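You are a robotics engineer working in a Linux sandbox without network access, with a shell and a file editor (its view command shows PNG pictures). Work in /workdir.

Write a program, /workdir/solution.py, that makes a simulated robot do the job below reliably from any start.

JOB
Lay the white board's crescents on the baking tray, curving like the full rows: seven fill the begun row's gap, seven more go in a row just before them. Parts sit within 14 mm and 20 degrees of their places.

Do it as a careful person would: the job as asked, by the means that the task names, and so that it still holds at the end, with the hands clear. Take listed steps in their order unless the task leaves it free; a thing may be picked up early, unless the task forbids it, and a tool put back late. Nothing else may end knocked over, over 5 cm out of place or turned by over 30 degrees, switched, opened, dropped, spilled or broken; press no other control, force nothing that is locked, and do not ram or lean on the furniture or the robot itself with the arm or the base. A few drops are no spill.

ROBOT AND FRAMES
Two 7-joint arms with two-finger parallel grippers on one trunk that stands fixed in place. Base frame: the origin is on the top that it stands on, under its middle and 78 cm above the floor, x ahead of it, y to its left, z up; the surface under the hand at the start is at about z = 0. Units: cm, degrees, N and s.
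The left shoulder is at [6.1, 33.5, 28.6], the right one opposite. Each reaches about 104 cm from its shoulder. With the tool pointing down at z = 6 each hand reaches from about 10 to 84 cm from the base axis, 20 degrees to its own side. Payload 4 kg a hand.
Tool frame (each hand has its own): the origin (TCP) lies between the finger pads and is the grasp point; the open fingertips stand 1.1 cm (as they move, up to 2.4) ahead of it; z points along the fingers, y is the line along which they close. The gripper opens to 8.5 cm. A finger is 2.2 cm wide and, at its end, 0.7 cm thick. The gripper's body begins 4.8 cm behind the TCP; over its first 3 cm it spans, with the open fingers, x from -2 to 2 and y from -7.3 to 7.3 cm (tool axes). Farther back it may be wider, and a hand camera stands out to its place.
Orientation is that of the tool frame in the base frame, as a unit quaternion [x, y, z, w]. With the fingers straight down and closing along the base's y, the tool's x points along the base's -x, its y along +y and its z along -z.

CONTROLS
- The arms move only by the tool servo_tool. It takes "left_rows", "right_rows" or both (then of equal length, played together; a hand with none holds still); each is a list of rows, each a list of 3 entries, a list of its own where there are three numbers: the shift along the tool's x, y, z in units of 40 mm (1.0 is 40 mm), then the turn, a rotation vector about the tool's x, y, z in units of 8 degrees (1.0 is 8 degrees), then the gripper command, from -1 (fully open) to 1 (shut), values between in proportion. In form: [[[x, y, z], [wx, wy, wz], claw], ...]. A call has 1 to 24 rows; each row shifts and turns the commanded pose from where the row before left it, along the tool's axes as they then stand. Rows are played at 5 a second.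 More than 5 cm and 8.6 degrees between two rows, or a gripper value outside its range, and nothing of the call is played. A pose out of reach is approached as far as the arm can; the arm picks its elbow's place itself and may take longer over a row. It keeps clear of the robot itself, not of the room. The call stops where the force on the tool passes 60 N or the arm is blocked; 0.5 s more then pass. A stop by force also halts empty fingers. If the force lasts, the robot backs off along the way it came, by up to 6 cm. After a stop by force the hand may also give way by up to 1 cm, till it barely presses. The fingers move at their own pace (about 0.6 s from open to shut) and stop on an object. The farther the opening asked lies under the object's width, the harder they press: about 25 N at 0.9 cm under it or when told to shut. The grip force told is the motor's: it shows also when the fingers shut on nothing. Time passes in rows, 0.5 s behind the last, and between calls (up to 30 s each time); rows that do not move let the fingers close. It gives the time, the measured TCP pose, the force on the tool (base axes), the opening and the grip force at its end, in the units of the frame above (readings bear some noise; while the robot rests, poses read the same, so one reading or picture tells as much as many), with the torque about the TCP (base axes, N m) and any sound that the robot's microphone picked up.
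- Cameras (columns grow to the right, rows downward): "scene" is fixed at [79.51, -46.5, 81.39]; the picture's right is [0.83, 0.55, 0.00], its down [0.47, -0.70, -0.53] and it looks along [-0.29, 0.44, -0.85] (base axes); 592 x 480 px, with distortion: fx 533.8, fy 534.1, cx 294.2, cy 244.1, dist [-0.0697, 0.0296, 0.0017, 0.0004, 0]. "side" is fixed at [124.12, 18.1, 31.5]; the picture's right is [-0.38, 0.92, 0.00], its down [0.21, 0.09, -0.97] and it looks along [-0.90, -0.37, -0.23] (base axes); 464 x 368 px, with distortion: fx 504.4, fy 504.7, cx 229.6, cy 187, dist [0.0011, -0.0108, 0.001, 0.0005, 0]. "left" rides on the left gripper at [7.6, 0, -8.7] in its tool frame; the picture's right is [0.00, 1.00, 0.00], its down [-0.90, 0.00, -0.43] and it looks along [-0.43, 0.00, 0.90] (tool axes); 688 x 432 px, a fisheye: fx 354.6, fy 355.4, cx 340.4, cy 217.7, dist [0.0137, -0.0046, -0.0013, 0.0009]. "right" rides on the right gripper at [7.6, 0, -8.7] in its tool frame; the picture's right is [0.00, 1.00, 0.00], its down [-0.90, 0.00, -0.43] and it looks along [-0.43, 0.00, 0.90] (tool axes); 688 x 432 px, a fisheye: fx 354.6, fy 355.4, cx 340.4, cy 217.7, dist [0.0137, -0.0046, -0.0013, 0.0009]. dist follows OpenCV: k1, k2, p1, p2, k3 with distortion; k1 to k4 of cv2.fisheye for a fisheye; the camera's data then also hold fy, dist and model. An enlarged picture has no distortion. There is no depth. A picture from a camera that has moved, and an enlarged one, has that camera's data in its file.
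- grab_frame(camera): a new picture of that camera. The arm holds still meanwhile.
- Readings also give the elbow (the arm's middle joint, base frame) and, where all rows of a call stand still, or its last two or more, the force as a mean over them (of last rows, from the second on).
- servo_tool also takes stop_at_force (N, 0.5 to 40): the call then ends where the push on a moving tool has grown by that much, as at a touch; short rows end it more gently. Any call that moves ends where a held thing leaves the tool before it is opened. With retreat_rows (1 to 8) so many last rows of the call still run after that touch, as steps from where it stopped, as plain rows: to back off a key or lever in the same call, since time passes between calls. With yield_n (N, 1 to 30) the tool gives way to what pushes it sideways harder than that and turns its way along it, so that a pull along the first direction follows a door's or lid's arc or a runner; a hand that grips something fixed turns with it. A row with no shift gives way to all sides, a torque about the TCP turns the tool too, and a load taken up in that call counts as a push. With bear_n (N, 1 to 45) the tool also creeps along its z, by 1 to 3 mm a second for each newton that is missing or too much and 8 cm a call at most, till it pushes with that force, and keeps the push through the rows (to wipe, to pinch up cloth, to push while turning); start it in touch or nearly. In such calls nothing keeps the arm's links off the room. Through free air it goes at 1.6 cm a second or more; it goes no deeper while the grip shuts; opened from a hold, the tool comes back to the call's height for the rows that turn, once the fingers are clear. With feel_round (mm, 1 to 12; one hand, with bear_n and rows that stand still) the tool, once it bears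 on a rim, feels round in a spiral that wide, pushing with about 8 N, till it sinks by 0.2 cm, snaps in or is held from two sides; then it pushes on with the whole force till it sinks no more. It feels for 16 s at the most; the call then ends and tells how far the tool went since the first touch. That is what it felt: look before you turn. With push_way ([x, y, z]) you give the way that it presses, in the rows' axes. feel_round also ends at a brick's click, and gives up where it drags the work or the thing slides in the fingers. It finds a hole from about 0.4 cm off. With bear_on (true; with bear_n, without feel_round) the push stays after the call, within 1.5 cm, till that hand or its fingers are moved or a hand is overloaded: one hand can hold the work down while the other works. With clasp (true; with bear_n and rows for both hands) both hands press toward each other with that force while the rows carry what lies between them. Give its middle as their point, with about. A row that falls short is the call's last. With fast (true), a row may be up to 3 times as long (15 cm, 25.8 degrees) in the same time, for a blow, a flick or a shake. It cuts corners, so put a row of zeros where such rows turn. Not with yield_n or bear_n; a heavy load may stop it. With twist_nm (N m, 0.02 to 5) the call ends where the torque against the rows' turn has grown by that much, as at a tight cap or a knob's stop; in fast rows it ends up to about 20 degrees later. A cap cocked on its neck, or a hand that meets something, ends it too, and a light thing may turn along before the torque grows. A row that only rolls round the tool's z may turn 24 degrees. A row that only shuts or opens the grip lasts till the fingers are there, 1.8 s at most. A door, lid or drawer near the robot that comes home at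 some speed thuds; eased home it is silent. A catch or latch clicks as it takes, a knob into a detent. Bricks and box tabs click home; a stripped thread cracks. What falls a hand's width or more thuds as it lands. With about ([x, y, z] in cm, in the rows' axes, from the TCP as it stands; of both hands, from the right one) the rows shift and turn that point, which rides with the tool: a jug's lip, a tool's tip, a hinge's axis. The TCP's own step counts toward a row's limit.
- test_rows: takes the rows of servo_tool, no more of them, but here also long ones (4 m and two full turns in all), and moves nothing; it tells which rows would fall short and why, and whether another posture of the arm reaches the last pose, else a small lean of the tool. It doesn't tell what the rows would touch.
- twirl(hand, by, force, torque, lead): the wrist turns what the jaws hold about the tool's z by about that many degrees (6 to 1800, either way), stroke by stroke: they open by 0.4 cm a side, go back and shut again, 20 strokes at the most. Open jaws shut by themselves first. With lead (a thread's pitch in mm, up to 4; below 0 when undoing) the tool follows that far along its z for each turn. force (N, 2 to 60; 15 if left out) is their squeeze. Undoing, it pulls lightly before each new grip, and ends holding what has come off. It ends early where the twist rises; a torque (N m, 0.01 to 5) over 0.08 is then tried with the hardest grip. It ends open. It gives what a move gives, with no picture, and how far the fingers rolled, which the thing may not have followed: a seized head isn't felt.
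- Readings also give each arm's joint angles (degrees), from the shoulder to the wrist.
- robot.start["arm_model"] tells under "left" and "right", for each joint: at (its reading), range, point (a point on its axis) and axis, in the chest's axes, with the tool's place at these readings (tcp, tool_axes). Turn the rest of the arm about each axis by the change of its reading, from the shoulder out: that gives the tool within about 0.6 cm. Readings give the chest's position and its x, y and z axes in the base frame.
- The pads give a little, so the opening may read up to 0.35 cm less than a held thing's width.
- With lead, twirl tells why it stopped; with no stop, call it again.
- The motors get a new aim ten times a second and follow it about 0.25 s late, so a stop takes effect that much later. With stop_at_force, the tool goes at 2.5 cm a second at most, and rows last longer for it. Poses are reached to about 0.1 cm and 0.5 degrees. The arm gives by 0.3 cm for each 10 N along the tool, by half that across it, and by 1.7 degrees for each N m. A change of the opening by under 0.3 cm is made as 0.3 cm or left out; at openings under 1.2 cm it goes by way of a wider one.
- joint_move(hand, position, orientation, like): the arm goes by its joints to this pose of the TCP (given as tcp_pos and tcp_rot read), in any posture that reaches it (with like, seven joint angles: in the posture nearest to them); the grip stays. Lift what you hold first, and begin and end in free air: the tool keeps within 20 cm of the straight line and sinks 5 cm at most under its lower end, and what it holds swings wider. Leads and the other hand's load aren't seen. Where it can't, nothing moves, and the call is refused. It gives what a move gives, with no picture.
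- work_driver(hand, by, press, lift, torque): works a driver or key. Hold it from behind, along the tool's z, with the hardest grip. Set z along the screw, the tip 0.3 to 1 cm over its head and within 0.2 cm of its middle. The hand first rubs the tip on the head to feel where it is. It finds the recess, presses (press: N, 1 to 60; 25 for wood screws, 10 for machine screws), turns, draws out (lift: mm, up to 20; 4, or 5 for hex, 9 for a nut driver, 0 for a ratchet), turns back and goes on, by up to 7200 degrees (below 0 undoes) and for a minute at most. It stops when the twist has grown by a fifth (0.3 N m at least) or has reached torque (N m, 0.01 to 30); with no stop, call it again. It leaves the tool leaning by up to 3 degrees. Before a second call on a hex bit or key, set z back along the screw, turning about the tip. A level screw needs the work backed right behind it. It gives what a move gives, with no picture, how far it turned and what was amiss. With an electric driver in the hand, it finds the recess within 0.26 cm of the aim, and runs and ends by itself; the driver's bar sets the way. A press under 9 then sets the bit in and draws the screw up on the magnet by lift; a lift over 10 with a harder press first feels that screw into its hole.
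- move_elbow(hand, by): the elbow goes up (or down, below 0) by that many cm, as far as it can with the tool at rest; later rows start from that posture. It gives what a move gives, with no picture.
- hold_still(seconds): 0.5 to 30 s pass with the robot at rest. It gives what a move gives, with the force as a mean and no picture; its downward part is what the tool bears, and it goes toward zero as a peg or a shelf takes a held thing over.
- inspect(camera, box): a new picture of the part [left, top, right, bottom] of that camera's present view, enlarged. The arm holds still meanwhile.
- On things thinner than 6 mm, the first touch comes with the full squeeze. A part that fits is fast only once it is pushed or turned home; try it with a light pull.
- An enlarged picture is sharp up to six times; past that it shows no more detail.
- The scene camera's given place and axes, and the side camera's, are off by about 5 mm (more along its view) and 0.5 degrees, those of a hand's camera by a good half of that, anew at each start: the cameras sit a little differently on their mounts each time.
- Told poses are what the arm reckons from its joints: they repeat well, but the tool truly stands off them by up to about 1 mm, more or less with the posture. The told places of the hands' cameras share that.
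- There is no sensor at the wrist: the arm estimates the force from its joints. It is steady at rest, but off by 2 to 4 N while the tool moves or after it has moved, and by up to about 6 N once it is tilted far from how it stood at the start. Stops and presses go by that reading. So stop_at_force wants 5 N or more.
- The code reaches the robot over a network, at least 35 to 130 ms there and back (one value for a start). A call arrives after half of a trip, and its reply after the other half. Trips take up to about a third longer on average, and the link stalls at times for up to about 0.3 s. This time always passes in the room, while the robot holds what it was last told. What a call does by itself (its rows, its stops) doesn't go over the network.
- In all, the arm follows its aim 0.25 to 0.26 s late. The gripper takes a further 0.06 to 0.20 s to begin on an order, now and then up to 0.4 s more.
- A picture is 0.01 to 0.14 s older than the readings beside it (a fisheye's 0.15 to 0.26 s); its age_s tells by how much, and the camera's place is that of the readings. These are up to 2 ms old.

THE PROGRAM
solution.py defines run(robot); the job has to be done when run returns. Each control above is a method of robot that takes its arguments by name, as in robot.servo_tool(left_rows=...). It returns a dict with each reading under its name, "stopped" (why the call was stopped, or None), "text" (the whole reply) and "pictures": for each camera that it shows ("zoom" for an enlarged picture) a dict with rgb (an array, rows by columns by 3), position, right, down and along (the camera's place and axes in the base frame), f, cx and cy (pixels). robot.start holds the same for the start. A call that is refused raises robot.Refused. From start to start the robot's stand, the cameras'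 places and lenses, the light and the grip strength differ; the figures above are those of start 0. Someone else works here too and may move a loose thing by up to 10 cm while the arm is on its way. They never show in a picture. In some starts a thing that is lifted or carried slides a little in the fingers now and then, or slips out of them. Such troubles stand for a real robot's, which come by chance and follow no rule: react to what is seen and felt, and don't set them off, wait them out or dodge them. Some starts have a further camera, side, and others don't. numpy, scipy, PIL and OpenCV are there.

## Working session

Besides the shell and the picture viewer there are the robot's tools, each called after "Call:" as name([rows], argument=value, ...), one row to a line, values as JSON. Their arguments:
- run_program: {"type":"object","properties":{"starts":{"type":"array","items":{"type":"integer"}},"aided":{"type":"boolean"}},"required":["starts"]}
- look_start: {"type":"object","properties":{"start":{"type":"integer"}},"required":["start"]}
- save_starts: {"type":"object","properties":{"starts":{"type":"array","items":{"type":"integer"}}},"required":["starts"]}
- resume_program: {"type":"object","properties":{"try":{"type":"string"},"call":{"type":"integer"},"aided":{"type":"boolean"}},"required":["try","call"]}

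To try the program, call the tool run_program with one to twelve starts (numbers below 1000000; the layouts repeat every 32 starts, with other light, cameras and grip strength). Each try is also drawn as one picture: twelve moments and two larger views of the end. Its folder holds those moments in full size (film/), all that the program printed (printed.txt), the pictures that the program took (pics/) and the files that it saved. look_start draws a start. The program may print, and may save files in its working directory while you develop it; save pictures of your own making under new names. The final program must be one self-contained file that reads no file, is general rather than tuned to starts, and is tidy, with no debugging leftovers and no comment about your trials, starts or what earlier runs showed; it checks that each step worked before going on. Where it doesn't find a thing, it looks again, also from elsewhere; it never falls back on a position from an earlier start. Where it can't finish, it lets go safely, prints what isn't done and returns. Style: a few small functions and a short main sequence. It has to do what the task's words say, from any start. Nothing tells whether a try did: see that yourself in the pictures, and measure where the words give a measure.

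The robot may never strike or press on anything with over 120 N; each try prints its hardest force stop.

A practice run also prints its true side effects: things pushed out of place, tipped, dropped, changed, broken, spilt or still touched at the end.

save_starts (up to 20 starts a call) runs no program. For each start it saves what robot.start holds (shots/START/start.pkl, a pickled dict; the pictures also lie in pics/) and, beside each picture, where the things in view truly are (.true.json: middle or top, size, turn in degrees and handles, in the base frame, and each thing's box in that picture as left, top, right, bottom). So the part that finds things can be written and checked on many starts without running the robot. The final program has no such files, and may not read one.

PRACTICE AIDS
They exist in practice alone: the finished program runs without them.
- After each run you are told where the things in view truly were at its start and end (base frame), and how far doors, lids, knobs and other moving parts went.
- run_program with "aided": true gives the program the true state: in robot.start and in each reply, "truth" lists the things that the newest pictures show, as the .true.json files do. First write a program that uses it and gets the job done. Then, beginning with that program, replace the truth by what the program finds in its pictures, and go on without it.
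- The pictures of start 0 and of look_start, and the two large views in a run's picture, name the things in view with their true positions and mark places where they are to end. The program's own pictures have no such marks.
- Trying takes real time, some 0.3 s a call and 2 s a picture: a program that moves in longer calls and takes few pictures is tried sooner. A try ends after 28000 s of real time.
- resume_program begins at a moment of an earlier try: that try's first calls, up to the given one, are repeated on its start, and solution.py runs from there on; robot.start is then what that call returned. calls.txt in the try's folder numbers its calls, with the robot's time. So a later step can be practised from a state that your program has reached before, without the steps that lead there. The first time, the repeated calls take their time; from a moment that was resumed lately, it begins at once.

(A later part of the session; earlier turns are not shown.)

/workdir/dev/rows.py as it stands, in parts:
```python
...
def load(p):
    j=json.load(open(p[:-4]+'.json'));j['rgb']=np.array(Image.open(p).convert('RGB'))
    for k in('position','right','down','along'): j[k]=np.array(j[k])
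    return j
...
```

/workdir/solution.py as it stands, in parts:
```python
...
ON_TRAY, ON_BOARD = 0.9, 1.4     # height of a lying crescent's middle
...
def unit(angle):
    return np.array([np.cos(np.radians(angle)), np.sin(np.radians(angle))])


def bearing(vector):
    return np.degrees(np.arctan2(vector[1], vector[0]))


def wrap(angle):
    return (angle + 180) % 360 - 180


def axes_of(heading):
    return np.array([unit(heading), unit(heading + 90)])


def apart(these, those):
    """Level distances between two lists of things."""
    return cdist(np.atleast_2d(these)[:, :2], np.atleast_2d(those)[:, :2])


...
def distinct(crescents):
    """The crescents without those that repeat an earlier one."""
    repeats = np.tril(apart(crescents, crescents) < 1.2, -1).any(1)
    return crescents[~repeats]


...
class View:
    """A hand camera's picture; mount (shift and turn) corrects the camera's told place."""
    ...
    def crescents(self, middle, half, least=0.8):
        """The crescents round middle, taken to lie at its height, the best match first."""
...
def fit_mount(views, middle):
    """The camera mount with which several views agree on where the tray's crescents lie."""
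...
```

```bash
cd /workdir && cat solution.py
```

```text
"""Lay the board's crescents into the begun row's gap and into a row before it.

A crescent or a place is an array [x, y, z, heading]: its middle in the base frame (cm) and the
bearing (degrees) in which its belly points. All looking is done with the hand cameras.
"""
from contextlib import suppress

import cv2
import numpy as np
from scipy.optimize import least_squares, linear_sum_assignment
from scipy.sparse.csgraph import connected_components
from scipy.spatial.distance import cdist
from scipy.spatial.transform import Rotation

PER_ROW = 7
COLUMN_PITCH = 3.85
ROW_PITCH = 3.0
ROWS_AHEAD = (0.4, 3.55)         # the two rows, set forward to leave room for a finger behind each
TRAY_AHEAD = 31.0                # how far the tray runs on beyond the begun row
ON_TRAY, ON_BOARD = 0.9, 1.4     # height of a lying crescent's middle
HALF_HEIGHT = 0.6

# A crescent's body is a chain of balls along an arc.
_ALONG = np.linspace(-1, 1, 21)
SPINE = np.c_[1.37 * np.cos(1.35 * _ALONG) - 1.2, 1.37 * np.sin(1.35 * _ALONG)]
GIRTH = 0.79 - 0.56 * _ALONG ** 2

TIP = 2.36                       # fingertips ahead of the TCP, jaws nearly shut
WRIST = 33.3                     # wrist behind the fingertips
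REACH = 72.8                     # greatest distance from shoulder to wrist that is used
CAMERA_OUT = 7.6                 # hand camera beside the TCP
FINGER_WIDTH, FINGER_THICKNESS, WIDEST = 2.2, 1.25, 8.5
PICK_GAPS = (3.0, 2.4)           # openings round a crescent: in the open, among others
PINCH_GAP, RELEASE_GAP = 1.93, 2.3
DENTS = 7.0                      # grip force that marks the dough
CARRY_Z, LOOK_Z, SURVEY_Z = 2.6, 5.0, 25.0   # heights of the fingertips
LAY_Z = 0.95                     # at this height only their thin ends reach between the rows
# Ahead of the gap, to its left, height, and yaw against the rows.
CALIBRATION_POSES = ((-7, 0, 14, 150), (-5, 0, 7, 90), (-3, 0, 7, 45), (-5, 0, LOOK_Z, 135),
                     (11, 8, SURVEY_Z, 90), (11, -8, SURVEY_Z, 90))
ATTEMPTS = 24
PIXEL = 0.08                     # grain of the top views


class Trouble(Exception):
    """A step did not go as planned."""


# ---------------------------------------------------------------- geometry

def unit(angle):
    return np.array([np.cos(np.radians(angle)), np.sin(np.radians(angle))])


def bearing(vector):
    return np.degrees(np.arctan2(vector[1], vector[0]))


def wrap(angle):
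    return (angle + 180) % 360 - 180


def axes_of(heading):
    return np.array([unit(heading), unit(heading + 90)])


def apart(these, those):
    """Level distances between two lists of things."""
    return cdist(np.atleast_2d(these)[:, :2], np.atleast_2d(those)[:, :2])


def spine(crescent):
    flat = crescent[:2] + SPINE @ axes_of(crescent[3])
    return np.c_[flat, np.full(len(flat), crescent[2])]


def clearance(points, crescent):
    """Level distance of each point from a crescent's outline, below 0 inside it."""
    return (apart(points, spine(crescent)) - GIRTH).min(1)


def distinct(crescents):
    """The crescents without those that repeat an earlier one."""
    repeats = np.tril(apart(crescents, crescents) < 1.2, -1).any(1)
    return crescents[~repeats]


# ---------------------------------------------------------------- seeing

def square(middle, half):
    """A level grid of points round middle."""
    n = int(half / PIXEL)
    x, y = np.mgrid[-n:n + 1, -n:n + 1] * PIXEL
    return np.dstack([x, y, 0 * x]) + middle[:3]


def stencil(heading):
    """A filter that answers 1 to a crescent of this heading with bare ground round it."""
    grid = square(np.zeros(3), 2.6)
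    away = clearance(grid.reshape(-1, 3), np.array([0, 0, 0, heading])).reshape(grid.shape[:2])
    body, ring = away < -0.08, (away > 0.18) & (away < 0.5)
    return (body / body.sum() - ring / ring.sum()).astype(np.float32)


HEADINGS = np.arange(0, 360, 15)
STENCILS = [stencil(heading) for heading in HEADINGS]


def dough_map(rgb):
    """Above 0.5 where the picture has the colour of dough, whatever the light."""
    rgb = cv2.GaussianBlur(rgb.astype(np.float32), (0, 0), 0.7)
    top, low = rgb.max(-1), rgb.min(-1)
    neutral = rgb[(low > 0.65 * top) & (top > 60) & (top < 240)]
    if len(neutral):
        cast = np.median(neutral, axis=0)
        rgb *= cast.mean() / cast
    warm = rgb[..., :2].mean(-1)
    yellow = warm - rgb[..., 2]
    sure = yellow * (yellow > 0.45 * (warm + 12))
    peak = cv2.dilate(sure, np.ones((5, 5)))
    share = np.maximum(yellow / (peak + 1e-3), 0.55 * (yellow > 0.55 * (warm + 12)))
    return np.where(peak > 0, share, 0).astype(np.float32)


class View:
    """A hand camera's picture; mount (shift and turn) corrects the camera's told place."""

    def __init__(self, picture, mount=np.zeros(6)):
        self.picture = picture
        self.told_axes = np.array([picture[key] for key in ("right", "down", "along")]).T
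        self.eye, self.axes = self.camera(mount)
        self.dough = dough_map(picture["rgb"])

    def camera(self, mount):
        return (self.picture["position"] + self.told_axes @ mount[:3],
                self.told_axes @ Rotation.from_rotvec(mount[3:]).as_matrix())

    def pixels(self, points):
        lens = self.picture
        x, y, z = np.moveaxis((points - self.eye) @ self.axes, -1, 0)
        radius = np.hypot(x, y) + 1e-9
        angle = np.arctan2(radius, z)
        scale = angle * np.polyval([*lens["dist"][::-1], 1], angle ** 2) / radius
        return np.stack([lens["cx"] + lens["f"] * scale * x, lens["cy"] + lens["fy"] * scale * y], -1)

    def is_dough(self, points):
        """Which points of a grid are seen in the colour of dough."""
        return cv2.remap(self.dough, self.pixels(points).astype(np.float32), None, cv2.INTER_LINEAR) > 0.5

    def crescents(self, middle, half, least=0.8):
        """The crescents round middle, taken to lie at its height, the best match first."""
        points = square(middle, half + 2.6)
        dough = self.is_dough(points).astype(np.uint8)
        scores = np.array([cv2.filter2D(dough, cv2.CV_32F, kernel) for kernel in STENCILS])
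        best = scores.max(0)
        peaks = (best > least) & (best == cv2.dilate(best, np.ones((25, 25))))
        peaks &= np.abs(points - middle[:3]).max(-1) < half
        rim = cv2.morphologyEx(dough, cv2.MORPH_GRADIENT, np.ones((2, 2))) > 0
        outline = points[rim] - [PIXEL / 2, PIXEL / 2, 0]
        guesses = np.c_[points[peaks], HEADINGS[scores[:, peaks].argmax(0)]][np.argsort(-best[peaks])]
        return np.reshape([self.fit(guess, outline) for guess in distinct(guesses)], (-1, 4))

    def fit(self, guess, outline):
        """Shift and turn a guessed crescent until the sight lines of its outline graze it."""
        outline = outline[apart(outline, guess)[:, 0] < 3]
        rays = outline[clearance(outline, guess) < 0.7] - self.eye
        rays /= np.linalg.norm(rays, axis=1, keepdims=True)

        def misses(change):
            balls = spine(guess + [change[0], change[1], 0, change[2]]) - self.eye
            miss = np.sqrt(np.abs((balls ** 2).sum(1) - (rays @ balls.T) ** 2)) - GIRTH
            return np.r_[miss.min(1) - change[3], change[3]]

        change = least_squares(misses, np.zeros(4), loss="cauchy", f_scale=0.1, x_scale=[1, 1, 50, 1], max_nfev=15).x
        return guess + [change[0], change[1], 0, change[2]]


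def fit_mount(views, middle):
    """The camera mount with which several views agree on where the tray's crescents lie."""
    sightings = [view.crescents(middle, 12) for view in views]
    pairs = []
    for a in range(len(views)):
        for b in range(a):
            i, j = np.nonzero(apart(sightings[a], sightings[b]) < 1.4)
            pairs.append(((views[a], sightings[a][i]), (views[b], sightings[b][j])))
    if sum(len(first[1]) for first, _ in pairs) < 15:
        raise Trouble("too few crescents in sight to calibrate the camera")

    def spots(view, crescents, mount):
        eye, axes = view.camera(mount)
        rays = (crescents[:, :3] - view.eye) @ view.axes @ axes.T
        return (eye + rays * (middle[2] - eye[2]) / rays[:, 2:])[:, :2].ravel()

    def misses(mount):
        errors = [spots(*first, mount) - spots(*second, mount) for first, second in pairs]
        return np.concatenate(errors + [0.3 * mount[:3], 20 * mount[3:]])

    result = least_squares(misses, np.zeros(6), loss="soft_l1", f_scale=0.05)
    if np.median(np.abs(result.fun)) > 0.1:
        raise Trouble("the calibration views disagree")
    return result.x


class Tray:
    """The rows on the tray and the places to be filled, worked out from the crescents in sight."""

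    def __init__(self, crescents):
        if len(crescents) < 20:
            raise Trouble("the rows on the tray are not in sight")
        groups = connected_components(apart(crescents, crescents) < 4.7)[1]
        self.rows = rows = crescents[groups == np.bincount(groups).argmax()]
        alike = np.abs(wrap(rows[:, 3, None] - rows[:, 3])) < 25
        usual = alike[alike.sum(1).argmax()]
        heading = bearing(unit(rows[usual, 3]).sum(1))
        ahead, across = axes_of(heading) @ rows[:, :2].T
        covered = ((np.abs(across - across[:, None]) < 1.9) & (ahead > ahead[:, None])).any(1)
        front = np.median(ahead[~covered])
        begun = np.flatnonzero(np.abs(ahead - front - ROW_PITCH) < 1.4)
        begun = begun[np.argsort(across[begun])]
        if len(begun) < 2 or abs(np.diff(across[begun]).max() / (PER_ROW + 1) - COLUMN_PITCH) > 0.3:
            raise Trouble("the begun row's gap is not in sight")
        widest = np.diff(across[begun]).argmax()
        right, left = rows[begun[widest:widest + 2], :2]
        self.heading = bearing(left - right) - 90
        self.middle = (left + right) / 2
        self.half_width = np.linalg.norm(left - right) / 2 + COLUMN_PITCH / 2
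        gap = np.linspace(left, right, PER_ROW + 2)[1:-1]
        spots = np.concatenate([gap + forward * unit(self.heading) for forward in ROWS_AHEAD])
        self.places = np.c_[spots, np.tile([ON_TRAY, heading], (len(spots), 1))]

    def point(self, ahead, across, z):
        """The base-frame point so far from the gap's middle."""
        return np.r_[self.middle + [ahead, across] @ axes_of(self.heading), z]

    def offsets(self, things):
        """How far things lie ahead of the gap's middle, and to its left."""
        return axes_of(self.heading) @ (things[..., :2] - self.middle).T

    def holds(self, things, margin=0.0):
        """Which things lie before the full rows and inside the rim."""
        ahead, across = self.offsets(things)
        return (ahead > -ROW_PITCH / 2) & (ahead < TRAY_AHEAD - margin) & (np.abs(across) < self.half_width - margin)


# ---------------------------------------------------------------- moving

class Hand:
    """One arm, steered by the point between its fingertips and the yaw of the downward tool."""

    def __init__(self, robot, side):
        self.robot, self.side = robot, side
        self.sign = 1 if side == "left" else -1
        joints = robot.start["arm_model"][side]["point"]
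        self.shoulder = np.add(robot.start["chest position"], [*joints[0][:2], joints[1][2]])
        self.reply = robot.start
        self.mount = None
        self.gap = WIDEST
        self.at_work = self.parked = False
        self.taken_from = None
        self.anchor()

    def read(self, name):
        return np.array(self.reply[f"{self.side}_{name}"])

    def anchor(self):
        """Take the measured pose as the commanded one."""
        self.position, self.rotation = self.read("tcp_pos"), Rotation.from_quat(self.read("tcp_rot"))
        self.tip = self.position + self.rotation.apply([0, 0, TIP])
        self.yaw = bearing(self.rotation.apply([-1, 0, 0]))

    def twist(self, tip, yaw):
        """The wrist's turn from 0 to 360 degrees; it cannot pass the ends."""
        return (yaw - bearing(tip[:2] - self.shoulder[:2])) % 360

    def lean(self, tip):
        """By how many degrees the tool has to point outward to reach this point."""
        leans = np.arange(0, 45, 0.1)
        out, up = np.linalg.norm(tip[:2] - self.shoulder[:2]), tip[2] - self.shoulder[2]
        span = np.hypot(out - WRIST * np.sin(np.radians(leans)), up + WRIST * np.cos(np.radians(leans)))
        return leans[np.argmax(span <= max(REACH, span.min()))]

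    def pose(self, tip, yaw):
        hinge = np.r_[unit(bearing(tip[:2] - self.shoulder[:2]) - 90), 0]
        rotation = (Rotation.from_rotvec(hinge * self.lean(tip), degrees=True)
                    * Rotation.from_euler("yz", [180, yaw], degrees=True))
        return tip - rotation.apply([0, 0, TIP]), rotation

    def claw(self):
        return float(1 - 2 * self.gap / WIDEST)

    def rows_to(self, tip, yaw, count):
        position, rotation, rows = self.position, self.rotation, []
        first_twist, last_twist = self.twist(self.tip, self.yaw), self.twist(tip, yaw)
        askew = (self.pose(self.tip, self.yaw)[1].inv() * rotation).as_rotvec()
        for done in np.linspace(0, 1, count + 1)[1:]:
            point, twist = self.tip + done * (tip - self.tip), first_twist + done * (last_twist - first_twist)
            goal, turned = self.pose(point, twist + bearing(point[:2] - self.shoulder[:2]))
            turned = turned * Rotation.from_rotvec((1 - done) * askew)
            shift, turn = rotation.inv().apply(goal - position), (rotation.inv() * turned).as_rotvec(degrees=True)
            rows.append([(shift / 4).tolist(), (turn / 8).tolist(), self.claw()])
            position, rotation = goal, turned
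        return rows

    def call(self, control, **arguments):
        try:
            self.reply = control(**arguments)
        except self.robot.Refused as refusal:
            raise Trouble(refusal)
        if self.reply["stopped"]:
            self.anchor()
            if "left the tool" in self.reply["stopped"]:
                self.taken_from = None
            raise Trouble(self.reply["stopped"])

    def play(self, rows, **options):
        for first in range(0, len(rows), 24):
            self.call(self.robot.servo_tool, **{f"{self.side}_rows": rows[first:first + 24]}, **options)

    def still(self):
        return [[[0, 0, 0], [0, 0, 0], self.claw()]]

    def settle(self, tip, yaw):
        self.tip, self.yaw = tip, yaw
        self.position, self.rotation = self.pose(tip, yaw)

    def move(self, tip, yaw, step=4.0, **options):
        """Go straight to a pose, by step cm a row at most, and check the arrival."""
        tip = np.array(tip[:3], float)
        count = int(max(np.linalg.norm(tip - self.tip) / step,
                        abs(self.twist(tip, yaw) - self.twist(self.tip, self.yaw)) / 8)) + 1
        while max(np.linalg.norm(part) for row in self.rows_to(tip, yaw, count) for part in row[:2]) > 1.05:
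            count += 1 + count // 8
        self.play(self.rows_to(tip, yaw, count) + self.still(), **options)
        self.settle(tip, yaw)
        shift = self.read("tcp_pos") - self.position
        turn = (self.rotation.inv() * Rotation.from_quat(self.read("tcp_rot"))).as_rotvec()
        if np.linalg.norm(shift) > 0.6 or np.linalg.norm(turn) > 0.05:
            self.anchor()
            raise Trouble(f"the {self.side} hand fell short of its pose")
        self.position = self.position + 0.3 * shift
        self.rotation = self.rotation * Rotation.from_rotvec(0.3 * turn)

    def touch(self):
        """Lower the hand slowly until it barely bears on what is under it."""
        spot, yaw = self.tip[:2], self.yaw
        try:
            self.move([*spot, -0.3], yaw, step=0.2, stop_at_force=5)
        except Trouble:
            self.settle(np.r_[spot, self.tip[2]], yaw)
        else:
            raise Trouble("there is no ground under the hand")

    def rise(self, z, step=4.0):
        if self.tip[2] < z:
            self.move([*self.tip[:2], z], self.yaw, step)

    def swing(self, tip, yaw):
        """Go through high, free air by the joints, ending with the elbow up."""
        position, rotation = self.pose(tip, yaw)
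        azimuth = bearing(tip[:2] - self.shoulder[:2])
        like = [-self.sign * azimuth, 30, 0, 75, 0, 75, -self.sign * (self.twist(tip, yaw) - 180)]
        self.rise(SURVEY_Z)
        self.call(self.robot.joint_move, hand=self.side, position=position.tolist(),
                  orientation=rotation.as_quat().tolist(), like=np.array(like).tolist())
        self.anchor()

    def park(self):
        if not self.parked:
            self.swing(np.array([38.0, self.sign * 48, 33]), 90)
        self.at_work, self.parked = False, True

    def grip(self, gap):
        self.gap = gap
        self.play(self.still() * 2)
        return self.read("gripper_force")

    def look(self):
        picture = self.robot.grab_frame(camera=self.side)["pictures"][self.side]
        return View(picture) if self.mount is None else View(picture, self.mount)


def call_in(hand, hands, tray):
    """Let this hand alone work over the tray, with its camera calibrated."""
    for other in hands:
        if other is not hand:
            other.park()
    if not hand.at_work:
        hand.swing(tray.point(0, 0, SURVEY_Z + 3), tray.heading + 90)
        hand.at_work, hand.parked = True, False
    if hand.mount is None:
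        views = []
        for *spot, turn in CALIBRATION_POSES:
            hand.move(tray.point(*spot), tray.heading + turn)
            views.append(hand.look())
        hand.mount = fit_mount(views, tray.point(-5, -4, ON_TRAY))


# ---------------------------------------------------------------- the job

def lookouts(robot, hands):
    """Lists of views to search for the tray: from where the hands stand, then from elsewhere."""
    yield [View(robot.start["pictures"][hand.side]) for hand in hands]
    left, right = hands
    for spot in ((50, -12), (50, 6), (50, -30), (60, -12), (38, -12)):
        left.park()
        right.swing(np.r_[spot, SURVEY_Z + 3], 180)
        right.at_work = right.parked = False
        yield [right.look()]


def find_tray(robot, hands):
    """Fix the rows roughly, then measure them with the nearer hand's calibrated camera."""
    for attempt, views in enumerate(lookouts(robot, hands)):
        try:
            seen = [view.crescents(np.r_[view.eye[:2] + 28 * view.axes[:2, 2], ON_TRAY], 36) for view in views]
            rough = Tray(distinct(np.concatenate(seen)))
            hand = min(hands, key=lambda hand: np.linalg.norm(hand.shoulder[:2] - rough.middle))
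            call_in(hand, hands, rough)
            return Tray(survey(hand, rough, attempt))
        except Trouble as trouble:
            print(f"Looking again: {trouble}.")
    raise Trouble("the tray was not found")


def survey(hand, tray, attempt):
    """All crescents on the tray and the board; each attempt looks from another spot."""
    hand.rise(LOOK_Z)
    found = []
    for side in (-1, 1):
        hand.move(tray.point((11, 15, 7)[attempt % 3], 8 * side, SURVEY_Z), tray.heading + 90)
        seen = hand.look().crescents(tray.point(11, 0, ON_TRAY), 26, least=(0.7, 0.7, 0.6)[attempt % 3])
        found.append(seen[side * tray.offsets(seen)[1] > -1])
    return distinct(np.concatenate(found))


def sits(crescents, places):
    """For each crescent and each place, whether the one lies well in the other."""
    return (apart(crescents, places) < 0.7) & (np.abs(wrap(crescents[:, 3, None] - places[:, 3])) < 12)


def take_stock(tray, crescents):
    """The crescents still to be laid, and the places still to be filled."""
    crescents = crescents[tray.holds(crescents) & (apart(crescents, tray.rows).min(1) > 1.4)]
    laid = sits(crescents, tray.places)
    return crescents[~laid.any(1)], tray.places[~laid.any(0)]


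def next_pair(tray, loose, empty, failures):
    """Which crescent goes next and where: the gap's places first, and no path over waiting crescents."""
    queue = np.argsort(tray.offsets(loose)[0] + TRAY_AHEAD * failures)
    near = apart(loose, empty) < 2.6
    blocked = near.sum(0) - near[queue[0]] > 0
    gap = tray.offsets(empty)[0] < ROW_PITCH / 2
    row = np.flatnonzero(next(part for part in (gap & ~blocked, ~blocked, blocked) if part.any()))
    places = linear_sum_assignment(apart(loose[queue[:len(row)]], empty[row]) ** 2)[1]
    return queue[0], row[places[0]]


def choose_grip(hands, tray, crescent, place):
    """The hand, and its yaw against the crescent's heading, that suit both the pick and the place."""
    def cost(option):
        hand, turn = option
        total = 4 * (not hand.at_work) + 3 * (turn < 0)
        for spot, over_rim in ((crescent, 1), (place, 1000)):
            camera = spot[:2] - CAMERA_OUT * unit(spot[3] + turn)
            one_finger_high = abs(unit(hand.twist(spot, spot[3]))[0])
            total += ((2 + one_finger_high) * hand.lean(spot) / 4) ** 2
            total += 10 * max(0, abs(hand.twist(spot, spot[3] + turn) - 180) - 162)
            total += over_rim * max(0, tray.offsets(camera)[1] - tray.half_width)
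        return total

    return min(((hand, turn) for hand in hands for turn in (90, -90)), key=cost)


def finger_marks(crescent, gap):
    """A grid of points under the two fingers, opened by gap round a crescent."""
    out = gap / 2 + np.linspace(0.1, FINGER_THICKNESS, 7)
    marks = np.dstack(np.meshgrid(np.r_[-out, out], np.linspace(-0.5, 0.5, 21) * FINGER_WIDTH))
    return np.pad(marks @ axes_of(crescent[3]), ((0, 0), (0, 0), (0, 1))) + crescent[:3]


def locate(hand, crescent, turn):
    """Look at a crescent from close above; give the view and the crescent's pose in it."""
    hand.rise(LOOK_Z)
    hand.gap = PICK_GAPS[0]
    hand.move([*crescent[:2], LOOK_Z], crescent[3] + turn)
    view = hand.look()
    seen = view.crescents(np.r_[crescent[:2], ON_BOARD], 1.5, least=0.6)
    if not len(seen) or abs(wrap(seen[0, 3] - crescent[3])) > 25:
        raise Trouble("a crescent is no longer where it was")
    return view, seen[0]


def opening(view, crescent):
    """An opening with which the fingers clear a crescent and its neighbours."""
    for gap in PICK_GAPS:
        if view.is_dough(finger_marks(crescent, gap)).mean() < 0.03:
            return gap
    raise Trouble("there is no room for the fingers round a crescent")


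def shove(hand, tray, view, crescent):
    """Push a crescent a little way into the open with the shut fingers, toward the rows if it can be."""
    for turn in (180, 150, -150, 120, -120, 90, -90, 45, -45, 0):
        way = np.r_[3.5 * unit(tray.heading + turn), 0, 0]
        behind, before = crescent - way, crescent + way
        if all(tray.holds(spot, 1.3) and view.is_dough(square(spot, 1.3)).mean() < 0.02 for spot in (behind, before)):
            hand.gap = 0
            hand.move([*behind[:2], LOOK_Z], hand.yaw)
            for spot in (behind, crescent):
                hand.move([*spot[:2], LAY_Z + 0.03 * hand.lean(spot)], hand.yaw, step=0.5, stop_at_force=6)
            hand.rise(LOOK_Z, step=1.0)
            return


def pick(hand, crescent, turn, gap, pinch):
    """Feel for the ground on both sides of a crescent, pinch it across its belly and lift it.

    The jaws press hard on a thing that is a millimetre over the opening asked, so they close
    to a bare touch only.
    """
    yaw, lean = crescent[3] + turn, hand.lean(crescent)
    hand.gap = gap
    hand.move([*crescent[:2], CARRY_Z], yaw, step=1.0, stop_at_force=8)
    if not len(hand.look().crescents(crescent, 0.6, least=0.5)):
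        raise Trouble("a crescent is not under the fingers")
    hand.touch()
    if hand.tip[2] > ON_BOARD - HALF_HEIGHT + 0.25 + 0.04 * lean:
        raise Trouble("a finger has landed on something")
    hand.gap = RELEASE_GAP
    hand.move(hand.tip + [0, 0, max(0, 0.12 - 0.02 * lean)], yaw)
    if hand.grip(pinch) > DENTS:
        raise Trouble("the fingers press too hard")
    hand.taken_from = hand.tip, yaw
    hand.rise(CARRY_Z, step=0.5)


def aim(hand, tray, place, turn):
    """Carry the crescent up to the rows; give the hand's pose that suits how it sits in the fingers."""
    yaw = place[3] + turn
    hand.move(tray.point(ROWS_AHEAD[1] + 3.5, tray.offsets(place)[1], CARRY_Z), yaw, step=3.0)
    view = hand.look()
    held = view.crescents(hand.tip + [0, 0, HALF_HEIGHT - 0.1], 1.3, least=0.5)
    if not len(held):
        hand.taken_from = None
        raise Trouble("the crescent is not in the fingers")
    if view.is_dough(spine(place)[None]).mean() > 0.15:
        raise Trouble("something lies in the place")
    off_centre, slew = (held[0, :2] - hand.tip[:2]) @ unit(yaw), wrap(held[0, 3] - place[3])
    if abs(slew) > 20:
        raise Trouble("the crescent sits askew in the fingers")
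    return place[:2] - off_centre * unit(yaw), yaw - np.clip(slew, -12, 12)


def set_down(hand, tip, yaw):
    hand.rise(CARRY_Z, step=0.7)
    hand.move([*tip[:2], CARRY_Z], yaw, step=3.0)
    hand.move(tip, yaw, step=0.5, stop_at_force=8)
    hand.grip(RELEASE_GAP)
    hand.taken_from = None
    hand.rise(CARRY_Z, step=0.7)


def transfer(hands, tray, crescent, place, failures):
    """Lay one crescent. One that keeps failing is shifted, and then pinched a little narrower."""
    hand, turn = choose_grip(hands, tray, crescent, place)
    call_in(hand, hands, tray)
    view, crescent = locate(hand, crescent, turn)
    if failures % 3 == 2:
        shove(hand, tray, view, crescent)
        raise Trouble("a crescent could not be taken where it lay")
    pick(hand, crescent, turn, opening(view, crescent), PINCH_GAP - 0.05 * np.clip(failures - 5, 0, 8))
    spot, yaw = aim(hand, tray, place, turn)
    set_down(hand, np.r_[spot, LAY_Z], yaw)
    hand.rise(LOOK_Z)
    laid = hand.look().crescents(place, 1.5, least=0.6)
    if not sits(laid, place[None]).any():
        raise Trouble("a crescent does not sit in its place")


def let_go(hands):
    """Put back what is still held, open the fingers and lift them clear."""
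    for hand in hands:
        if hand.at_work:
            with suppress(Trouble):
                if hand.taken_from:
                    set_down(hand, *hand.taken_from)
            hand.taken_from = None
            with suppress(Trouble):
                hand.grip(max(hand.gap, RELEASE_GAP))
                hand.rise(LOOK_Z, step=1.0)


def fill(hands, tray):
    """Lay crescents until a survey shows every place filled."""
    loose, failures, empty = np.zeros((0, 4)), np.zeros(0), tray.places
    for attempt in range(ATTEMPTS):
        try:
            hand = max(hands, key=lambda hand: (hand.mount is not None, hand.at_work))
            call_in(hand, hands, tray)
            seen, empty = take_stock(tray, survey(hand, tray, attempt))
            if not len(empty):
                return
            old, new = linear_sum_assignment(apart(loose, seen))
            loose, failures = seen, np.bincount(new, failures[old], len(seen)).astype(float)
            while len(loose) and len(empty):
                i, j = next_pair(tray, loose, empty, failures)
                failures[i] += 1
                transfer(hands, tray, loose[i], empty[j], failures[i] - 1)
                loose, failures, empty = np.delete(loose, i, 0), np.delete(failures, i), np.delete(empty, j, 0)
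        except Trouble as trouble:
            print(f"Looking again: {trouble}.")
            let_go(hands)
    if len(empty):
        raise Trouble(f"{len(empty)} of the places are still empty")


def run(robot):
    hands = [Hand(robot, "left"), Hand(robot, "right")]
    try:
        fill(hands, find_tray(robot, hands))
        print("Both rows are laid.")
    except Trouble as trouble:
        let_go(hands)
        print(f"The rows are not complete: {trouble}.")
```

View /workdir/dev/ends.png

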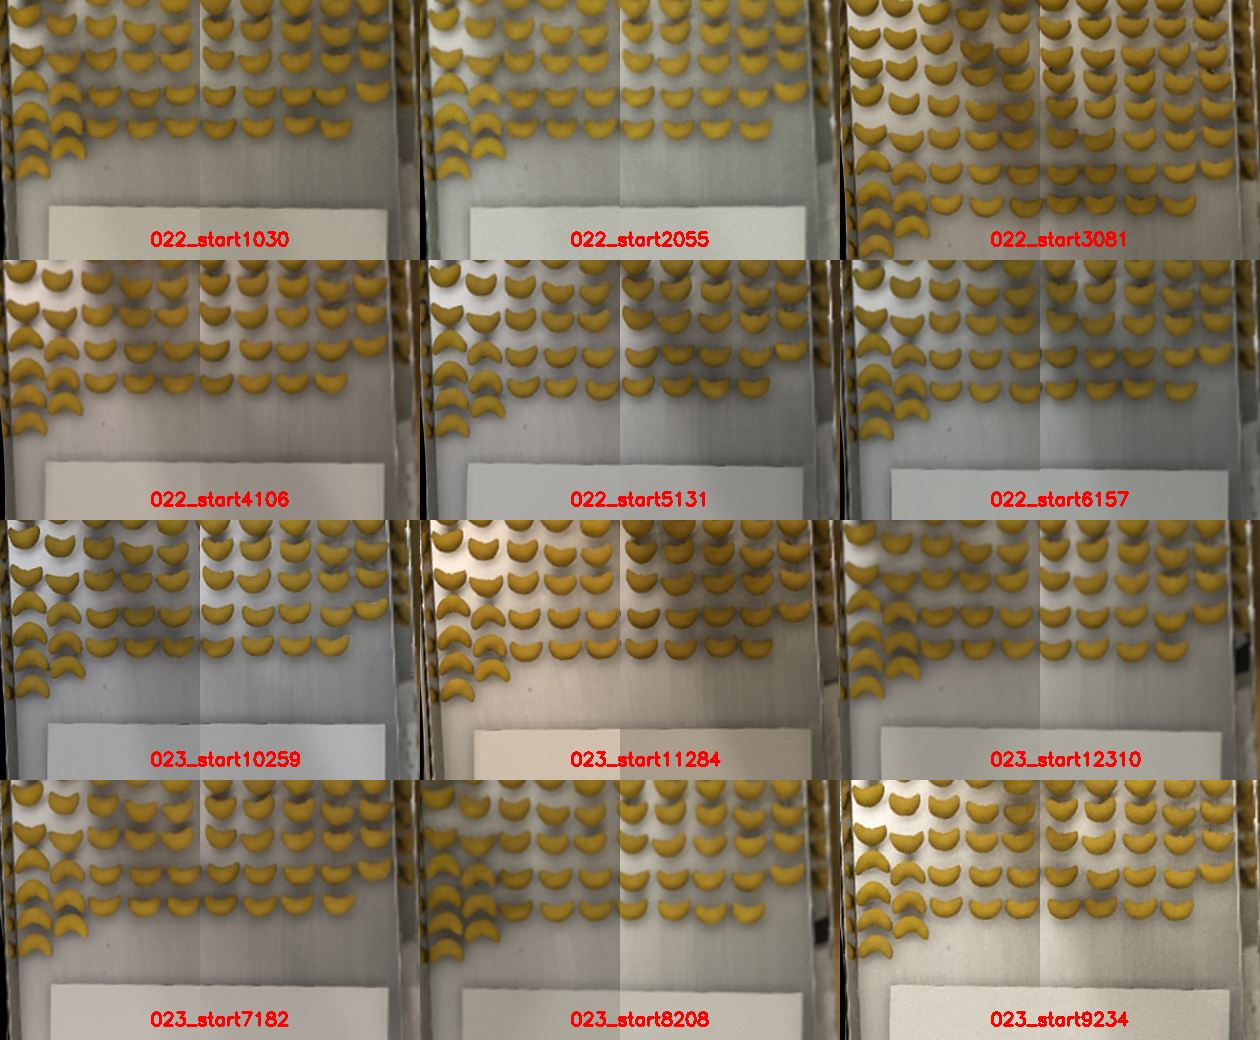

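```bash
cd /workdir && cat dev/ends.py; echo ------; cat dev/rows.py; echo -----; ls runs/023_start12310 runs/023_start12310/film; ls runs/023_start12310/pics | tail; cat runs/022_start3081/printed.txt
```

```text
# top views of the rows from the last two (survey) pictures of each run
import sys,glob
from rows import *
ims=[]
for run in sys.argv[1:]:
    ps=[p for p in sorted(glob.glob(run+'/pics/*t.png')) if '/000_' not in p][-2:]
    vs=[View(load(p)) for p in ps]
    h=bearing(-vs[0].axes[:,0]);mid=(vs[0].eye+vs[1].eye)[:2]/2+7.6*unit(h+90)-11*unit(h)
    a,b=np.mgrid[-13:13:.1,-22:20:.1]
    pts=np.dstack([mid+np.dstack([a,b])@axes_of(h),np.full_like(a,.9)])
    tv=[cv2.remap(v.picture['rgb'],v.pixels(pts).astype(np.float32),None,cv2.INTER_CUBIC) for v in vs]
    im=np.ascontiguousarray(np.where((b<-2)[...,None],tv[0],tv[1]))
    cv2.putText(im,run.split('/')[-1],(150,245),0,.6,(255,0,0),2);ims.append(im)
while len(ims)%3: ims.append(0*ims[0])
Image.fromarray(np.vstack([np.hstack(ims[k:k+3]) for k in range(0,len(ims),3)])).save('dev/ends.png')
------
import sys,json,numpy as np
sys.path.insert(0,'dev')
from main import *
from PIL import Image
def load(p):
    j=json.load(open(p[:-4]+'.json'));j['rgb']=np.array(Image.open(p).convert('RGB'))
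    for k in('position','right','down','along'): j[k]=np.array(j[k])
    return j
if __name__=='__main__':
    d='runs/017_start35/pics/'
    print({k:v for k,v in load(d+'016_left.png').items() if k!='rgb'})
    mount=np.r_[0.04,0.09,-0.26,np.radians([-0.02,-0.23,-0.63])]
    seen=[View(load(d+n+'_left.png'),mount).crescents(np.array([60,0,ON_TRAY]),26,least=.7) for n in('016','019')]
    c=distinct(np.concatenate([seen[0][seen[0][:,1]<1.5],seen[1][seen[1][:,1]>-.5]]))
    t=Tray(c);a,b=t.offsets(t.rows)
    col=np.round(b/3.87).astype(int)
    for k in sorted(set(col)):
        i=np.flatnonzero(col==k);i=i[np.argsort(-a[i])][:7]
        print(k,' '.join('(%5.2f %5.2f %3d)'%(a[j],b[j]-3.87*k,wrap(t.rows[j,3]-t.heading)) for j in i))
-----
runs/023_start12310:
calls.txt
film
film.png
pics
printed.txt
solution.py

runs/023_start12310/film:
00_0s.png
01_30s.png
02_55s.png
03_73s.png
04_95s.png
05_119s.png
06_150s.png
07_189s.png
08_234s.png
09_278s.png
10_348s.png
11_418s.png
308_left.json
308_left.png
314_left.json
314_left.png
320_left.json
320_left.png
323_left.json
323_left.png
325_left.json
325_left.png
Looking again: a crescent is no longer where it was.
Both rows are laid.
```

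```bash
cd /workdir && cat > dev/measure_ends.py <<'EOF'
import sys,glob
from rows import *
for run in sys.argv[1:]:
    ps=[p for p in sorted(glob.glob(run+'/pics/*t.png')) if '/000_' not in p]
    side=ps[-1].split('_')[-1]
    own=[p for p in ps if p.endswith(side)]
    cal=[View(load(p)) for p in own[:6]]
    h=bearing(-cal[4].axes[:,0]);mid=(cal[4].eye+cal[5].eye)[:2]/2+7.6*unit(h+90)-11*unit(h)
    pt=lambda a,b:np.r_[mid+np.array([a,b])@axes_of(h),ON_TRAY]
    try: mount=fit_mount(cal,pt(-5,-4))
    except Trouble as t: print(run,t);continue
    found=[]
    for s,p in zip((-1,1),own[-2:]):
        c=View(load(p),mount).crescents(pt(11,0),26,least=.6)
        found.append(c[s*(axes_of(h)@(c[:,:2]-mid).T)[1]>-1])
    c=distinct(np.concatenate(found))
    l=c[apart(c,pt(0,15.4)).argmin(),:2];r=c[apart(c,pt(0,-15.4)).argmin(),:2]
    hh=bearing(l-r)-90
    gap=np.linspace(l,r,9)[1:-1];pl=np.r_[gap,gap+3.0*unit(hh)]
    a,b=axes_of(hh)@(c[:,:2]-(l+r)/2).T
    full=c[(a<-1.5)&(a>-10)&(abs(b)<17)];fh=bearing(unit(full[:,3]).sum(1))
    i,j=linear_sum_assignment(apart(pl,c));d=apart(pl,c)[i,j]
    print(run[5:],'mean %.1f max %.1f mm'%(10*d.mean(),10*d.max()),'max turn %.1f deg'%np.abs(wrap(c[j,3]-fh)).max(),'left on board',int(((a>10)&(a<31)&(abs(b)<17)).sum()))
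EOF
python3 dev/measure_ends.py runs/022_* runs/023_*; for r in runs/022_* runs/023_*; do cmp solution.py $r/solution.py; done
```

```text
022_start1030 mean 5.7 max 7.8 mm max turn 5.9 deg left on board 0
022_start2055 mean 5.9 max 9.3 mm max turn 5.7 deg left on board 0
022_start3081 mean 4.9 max 7.8 mm max turn 4.3 deg left on board 0
022_start4106 mean 5.2 max 7.5 mm max turn 4.4 deg left on board 0
022_start5131 mean 6.1 max 9.3 mm max turn 5.9 deg left on board 0
022_start6157 mean 6.0 max 9.4 mm max turn 7.7 deg left on board 0
023_start10259 mean 6.0 max 8.4 mm max turn 3.6 deg left on board 0
023_start11284 mean 5.5 max 7.5 mm max turn 4.3 deg left on board 0
023_start12310 mean 5.7 max 7.9 mm max turn 7.7 deg left on board 0
023_start7182 mean 5.5 max 6.9 mm max turn 5.5 deg left on board 0
023_start8208 mean 5.7 max 8.9 mm max turn 3.8 deg left on board 0
023_start9234 mean 5.9 max 7.9 mm max turn 2.8 deg left on board 0
```

View /workdir/runs/022_start3081/film.png

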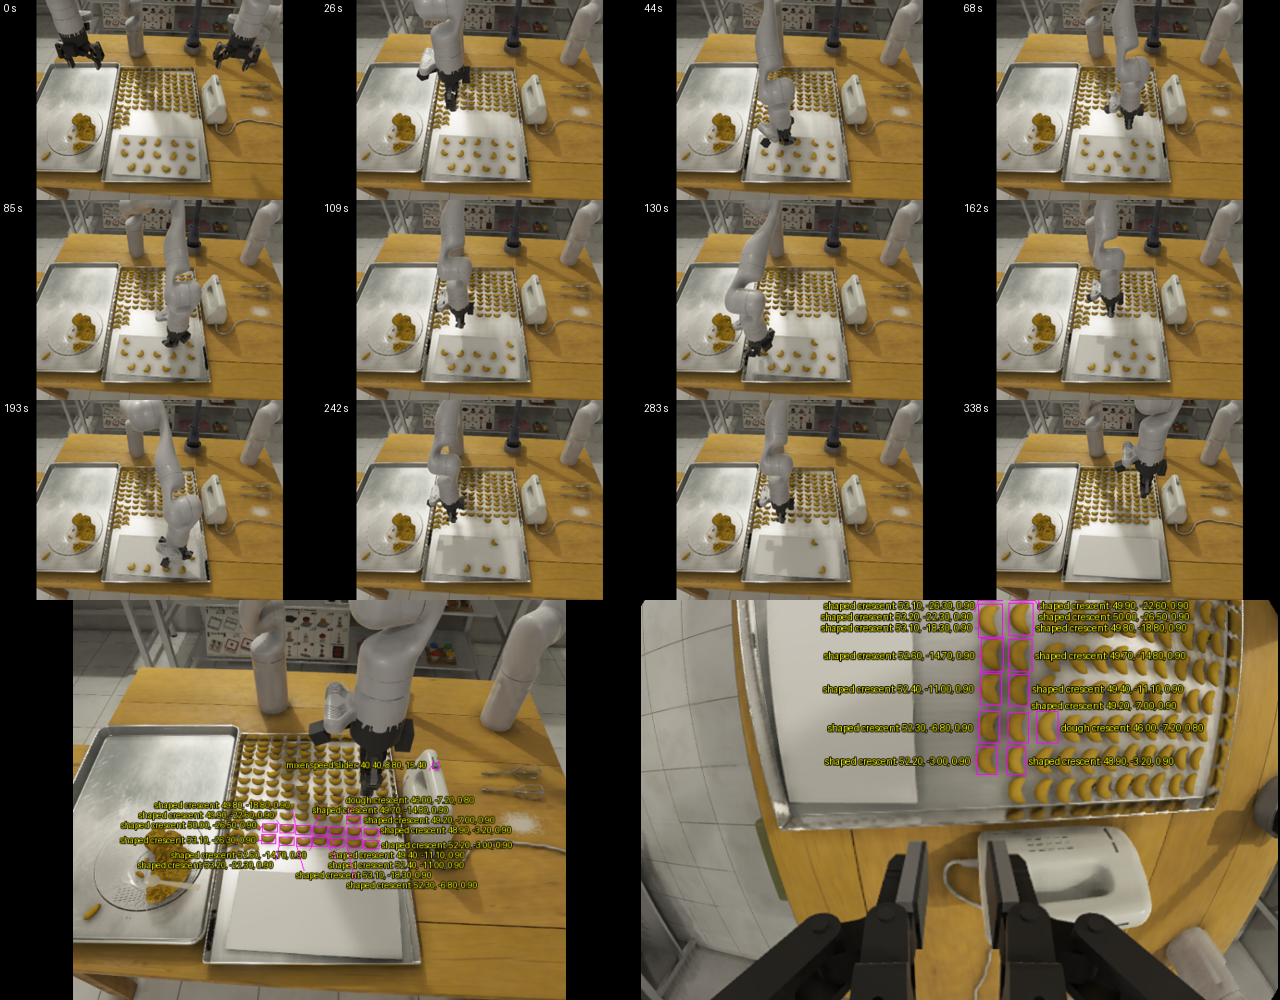

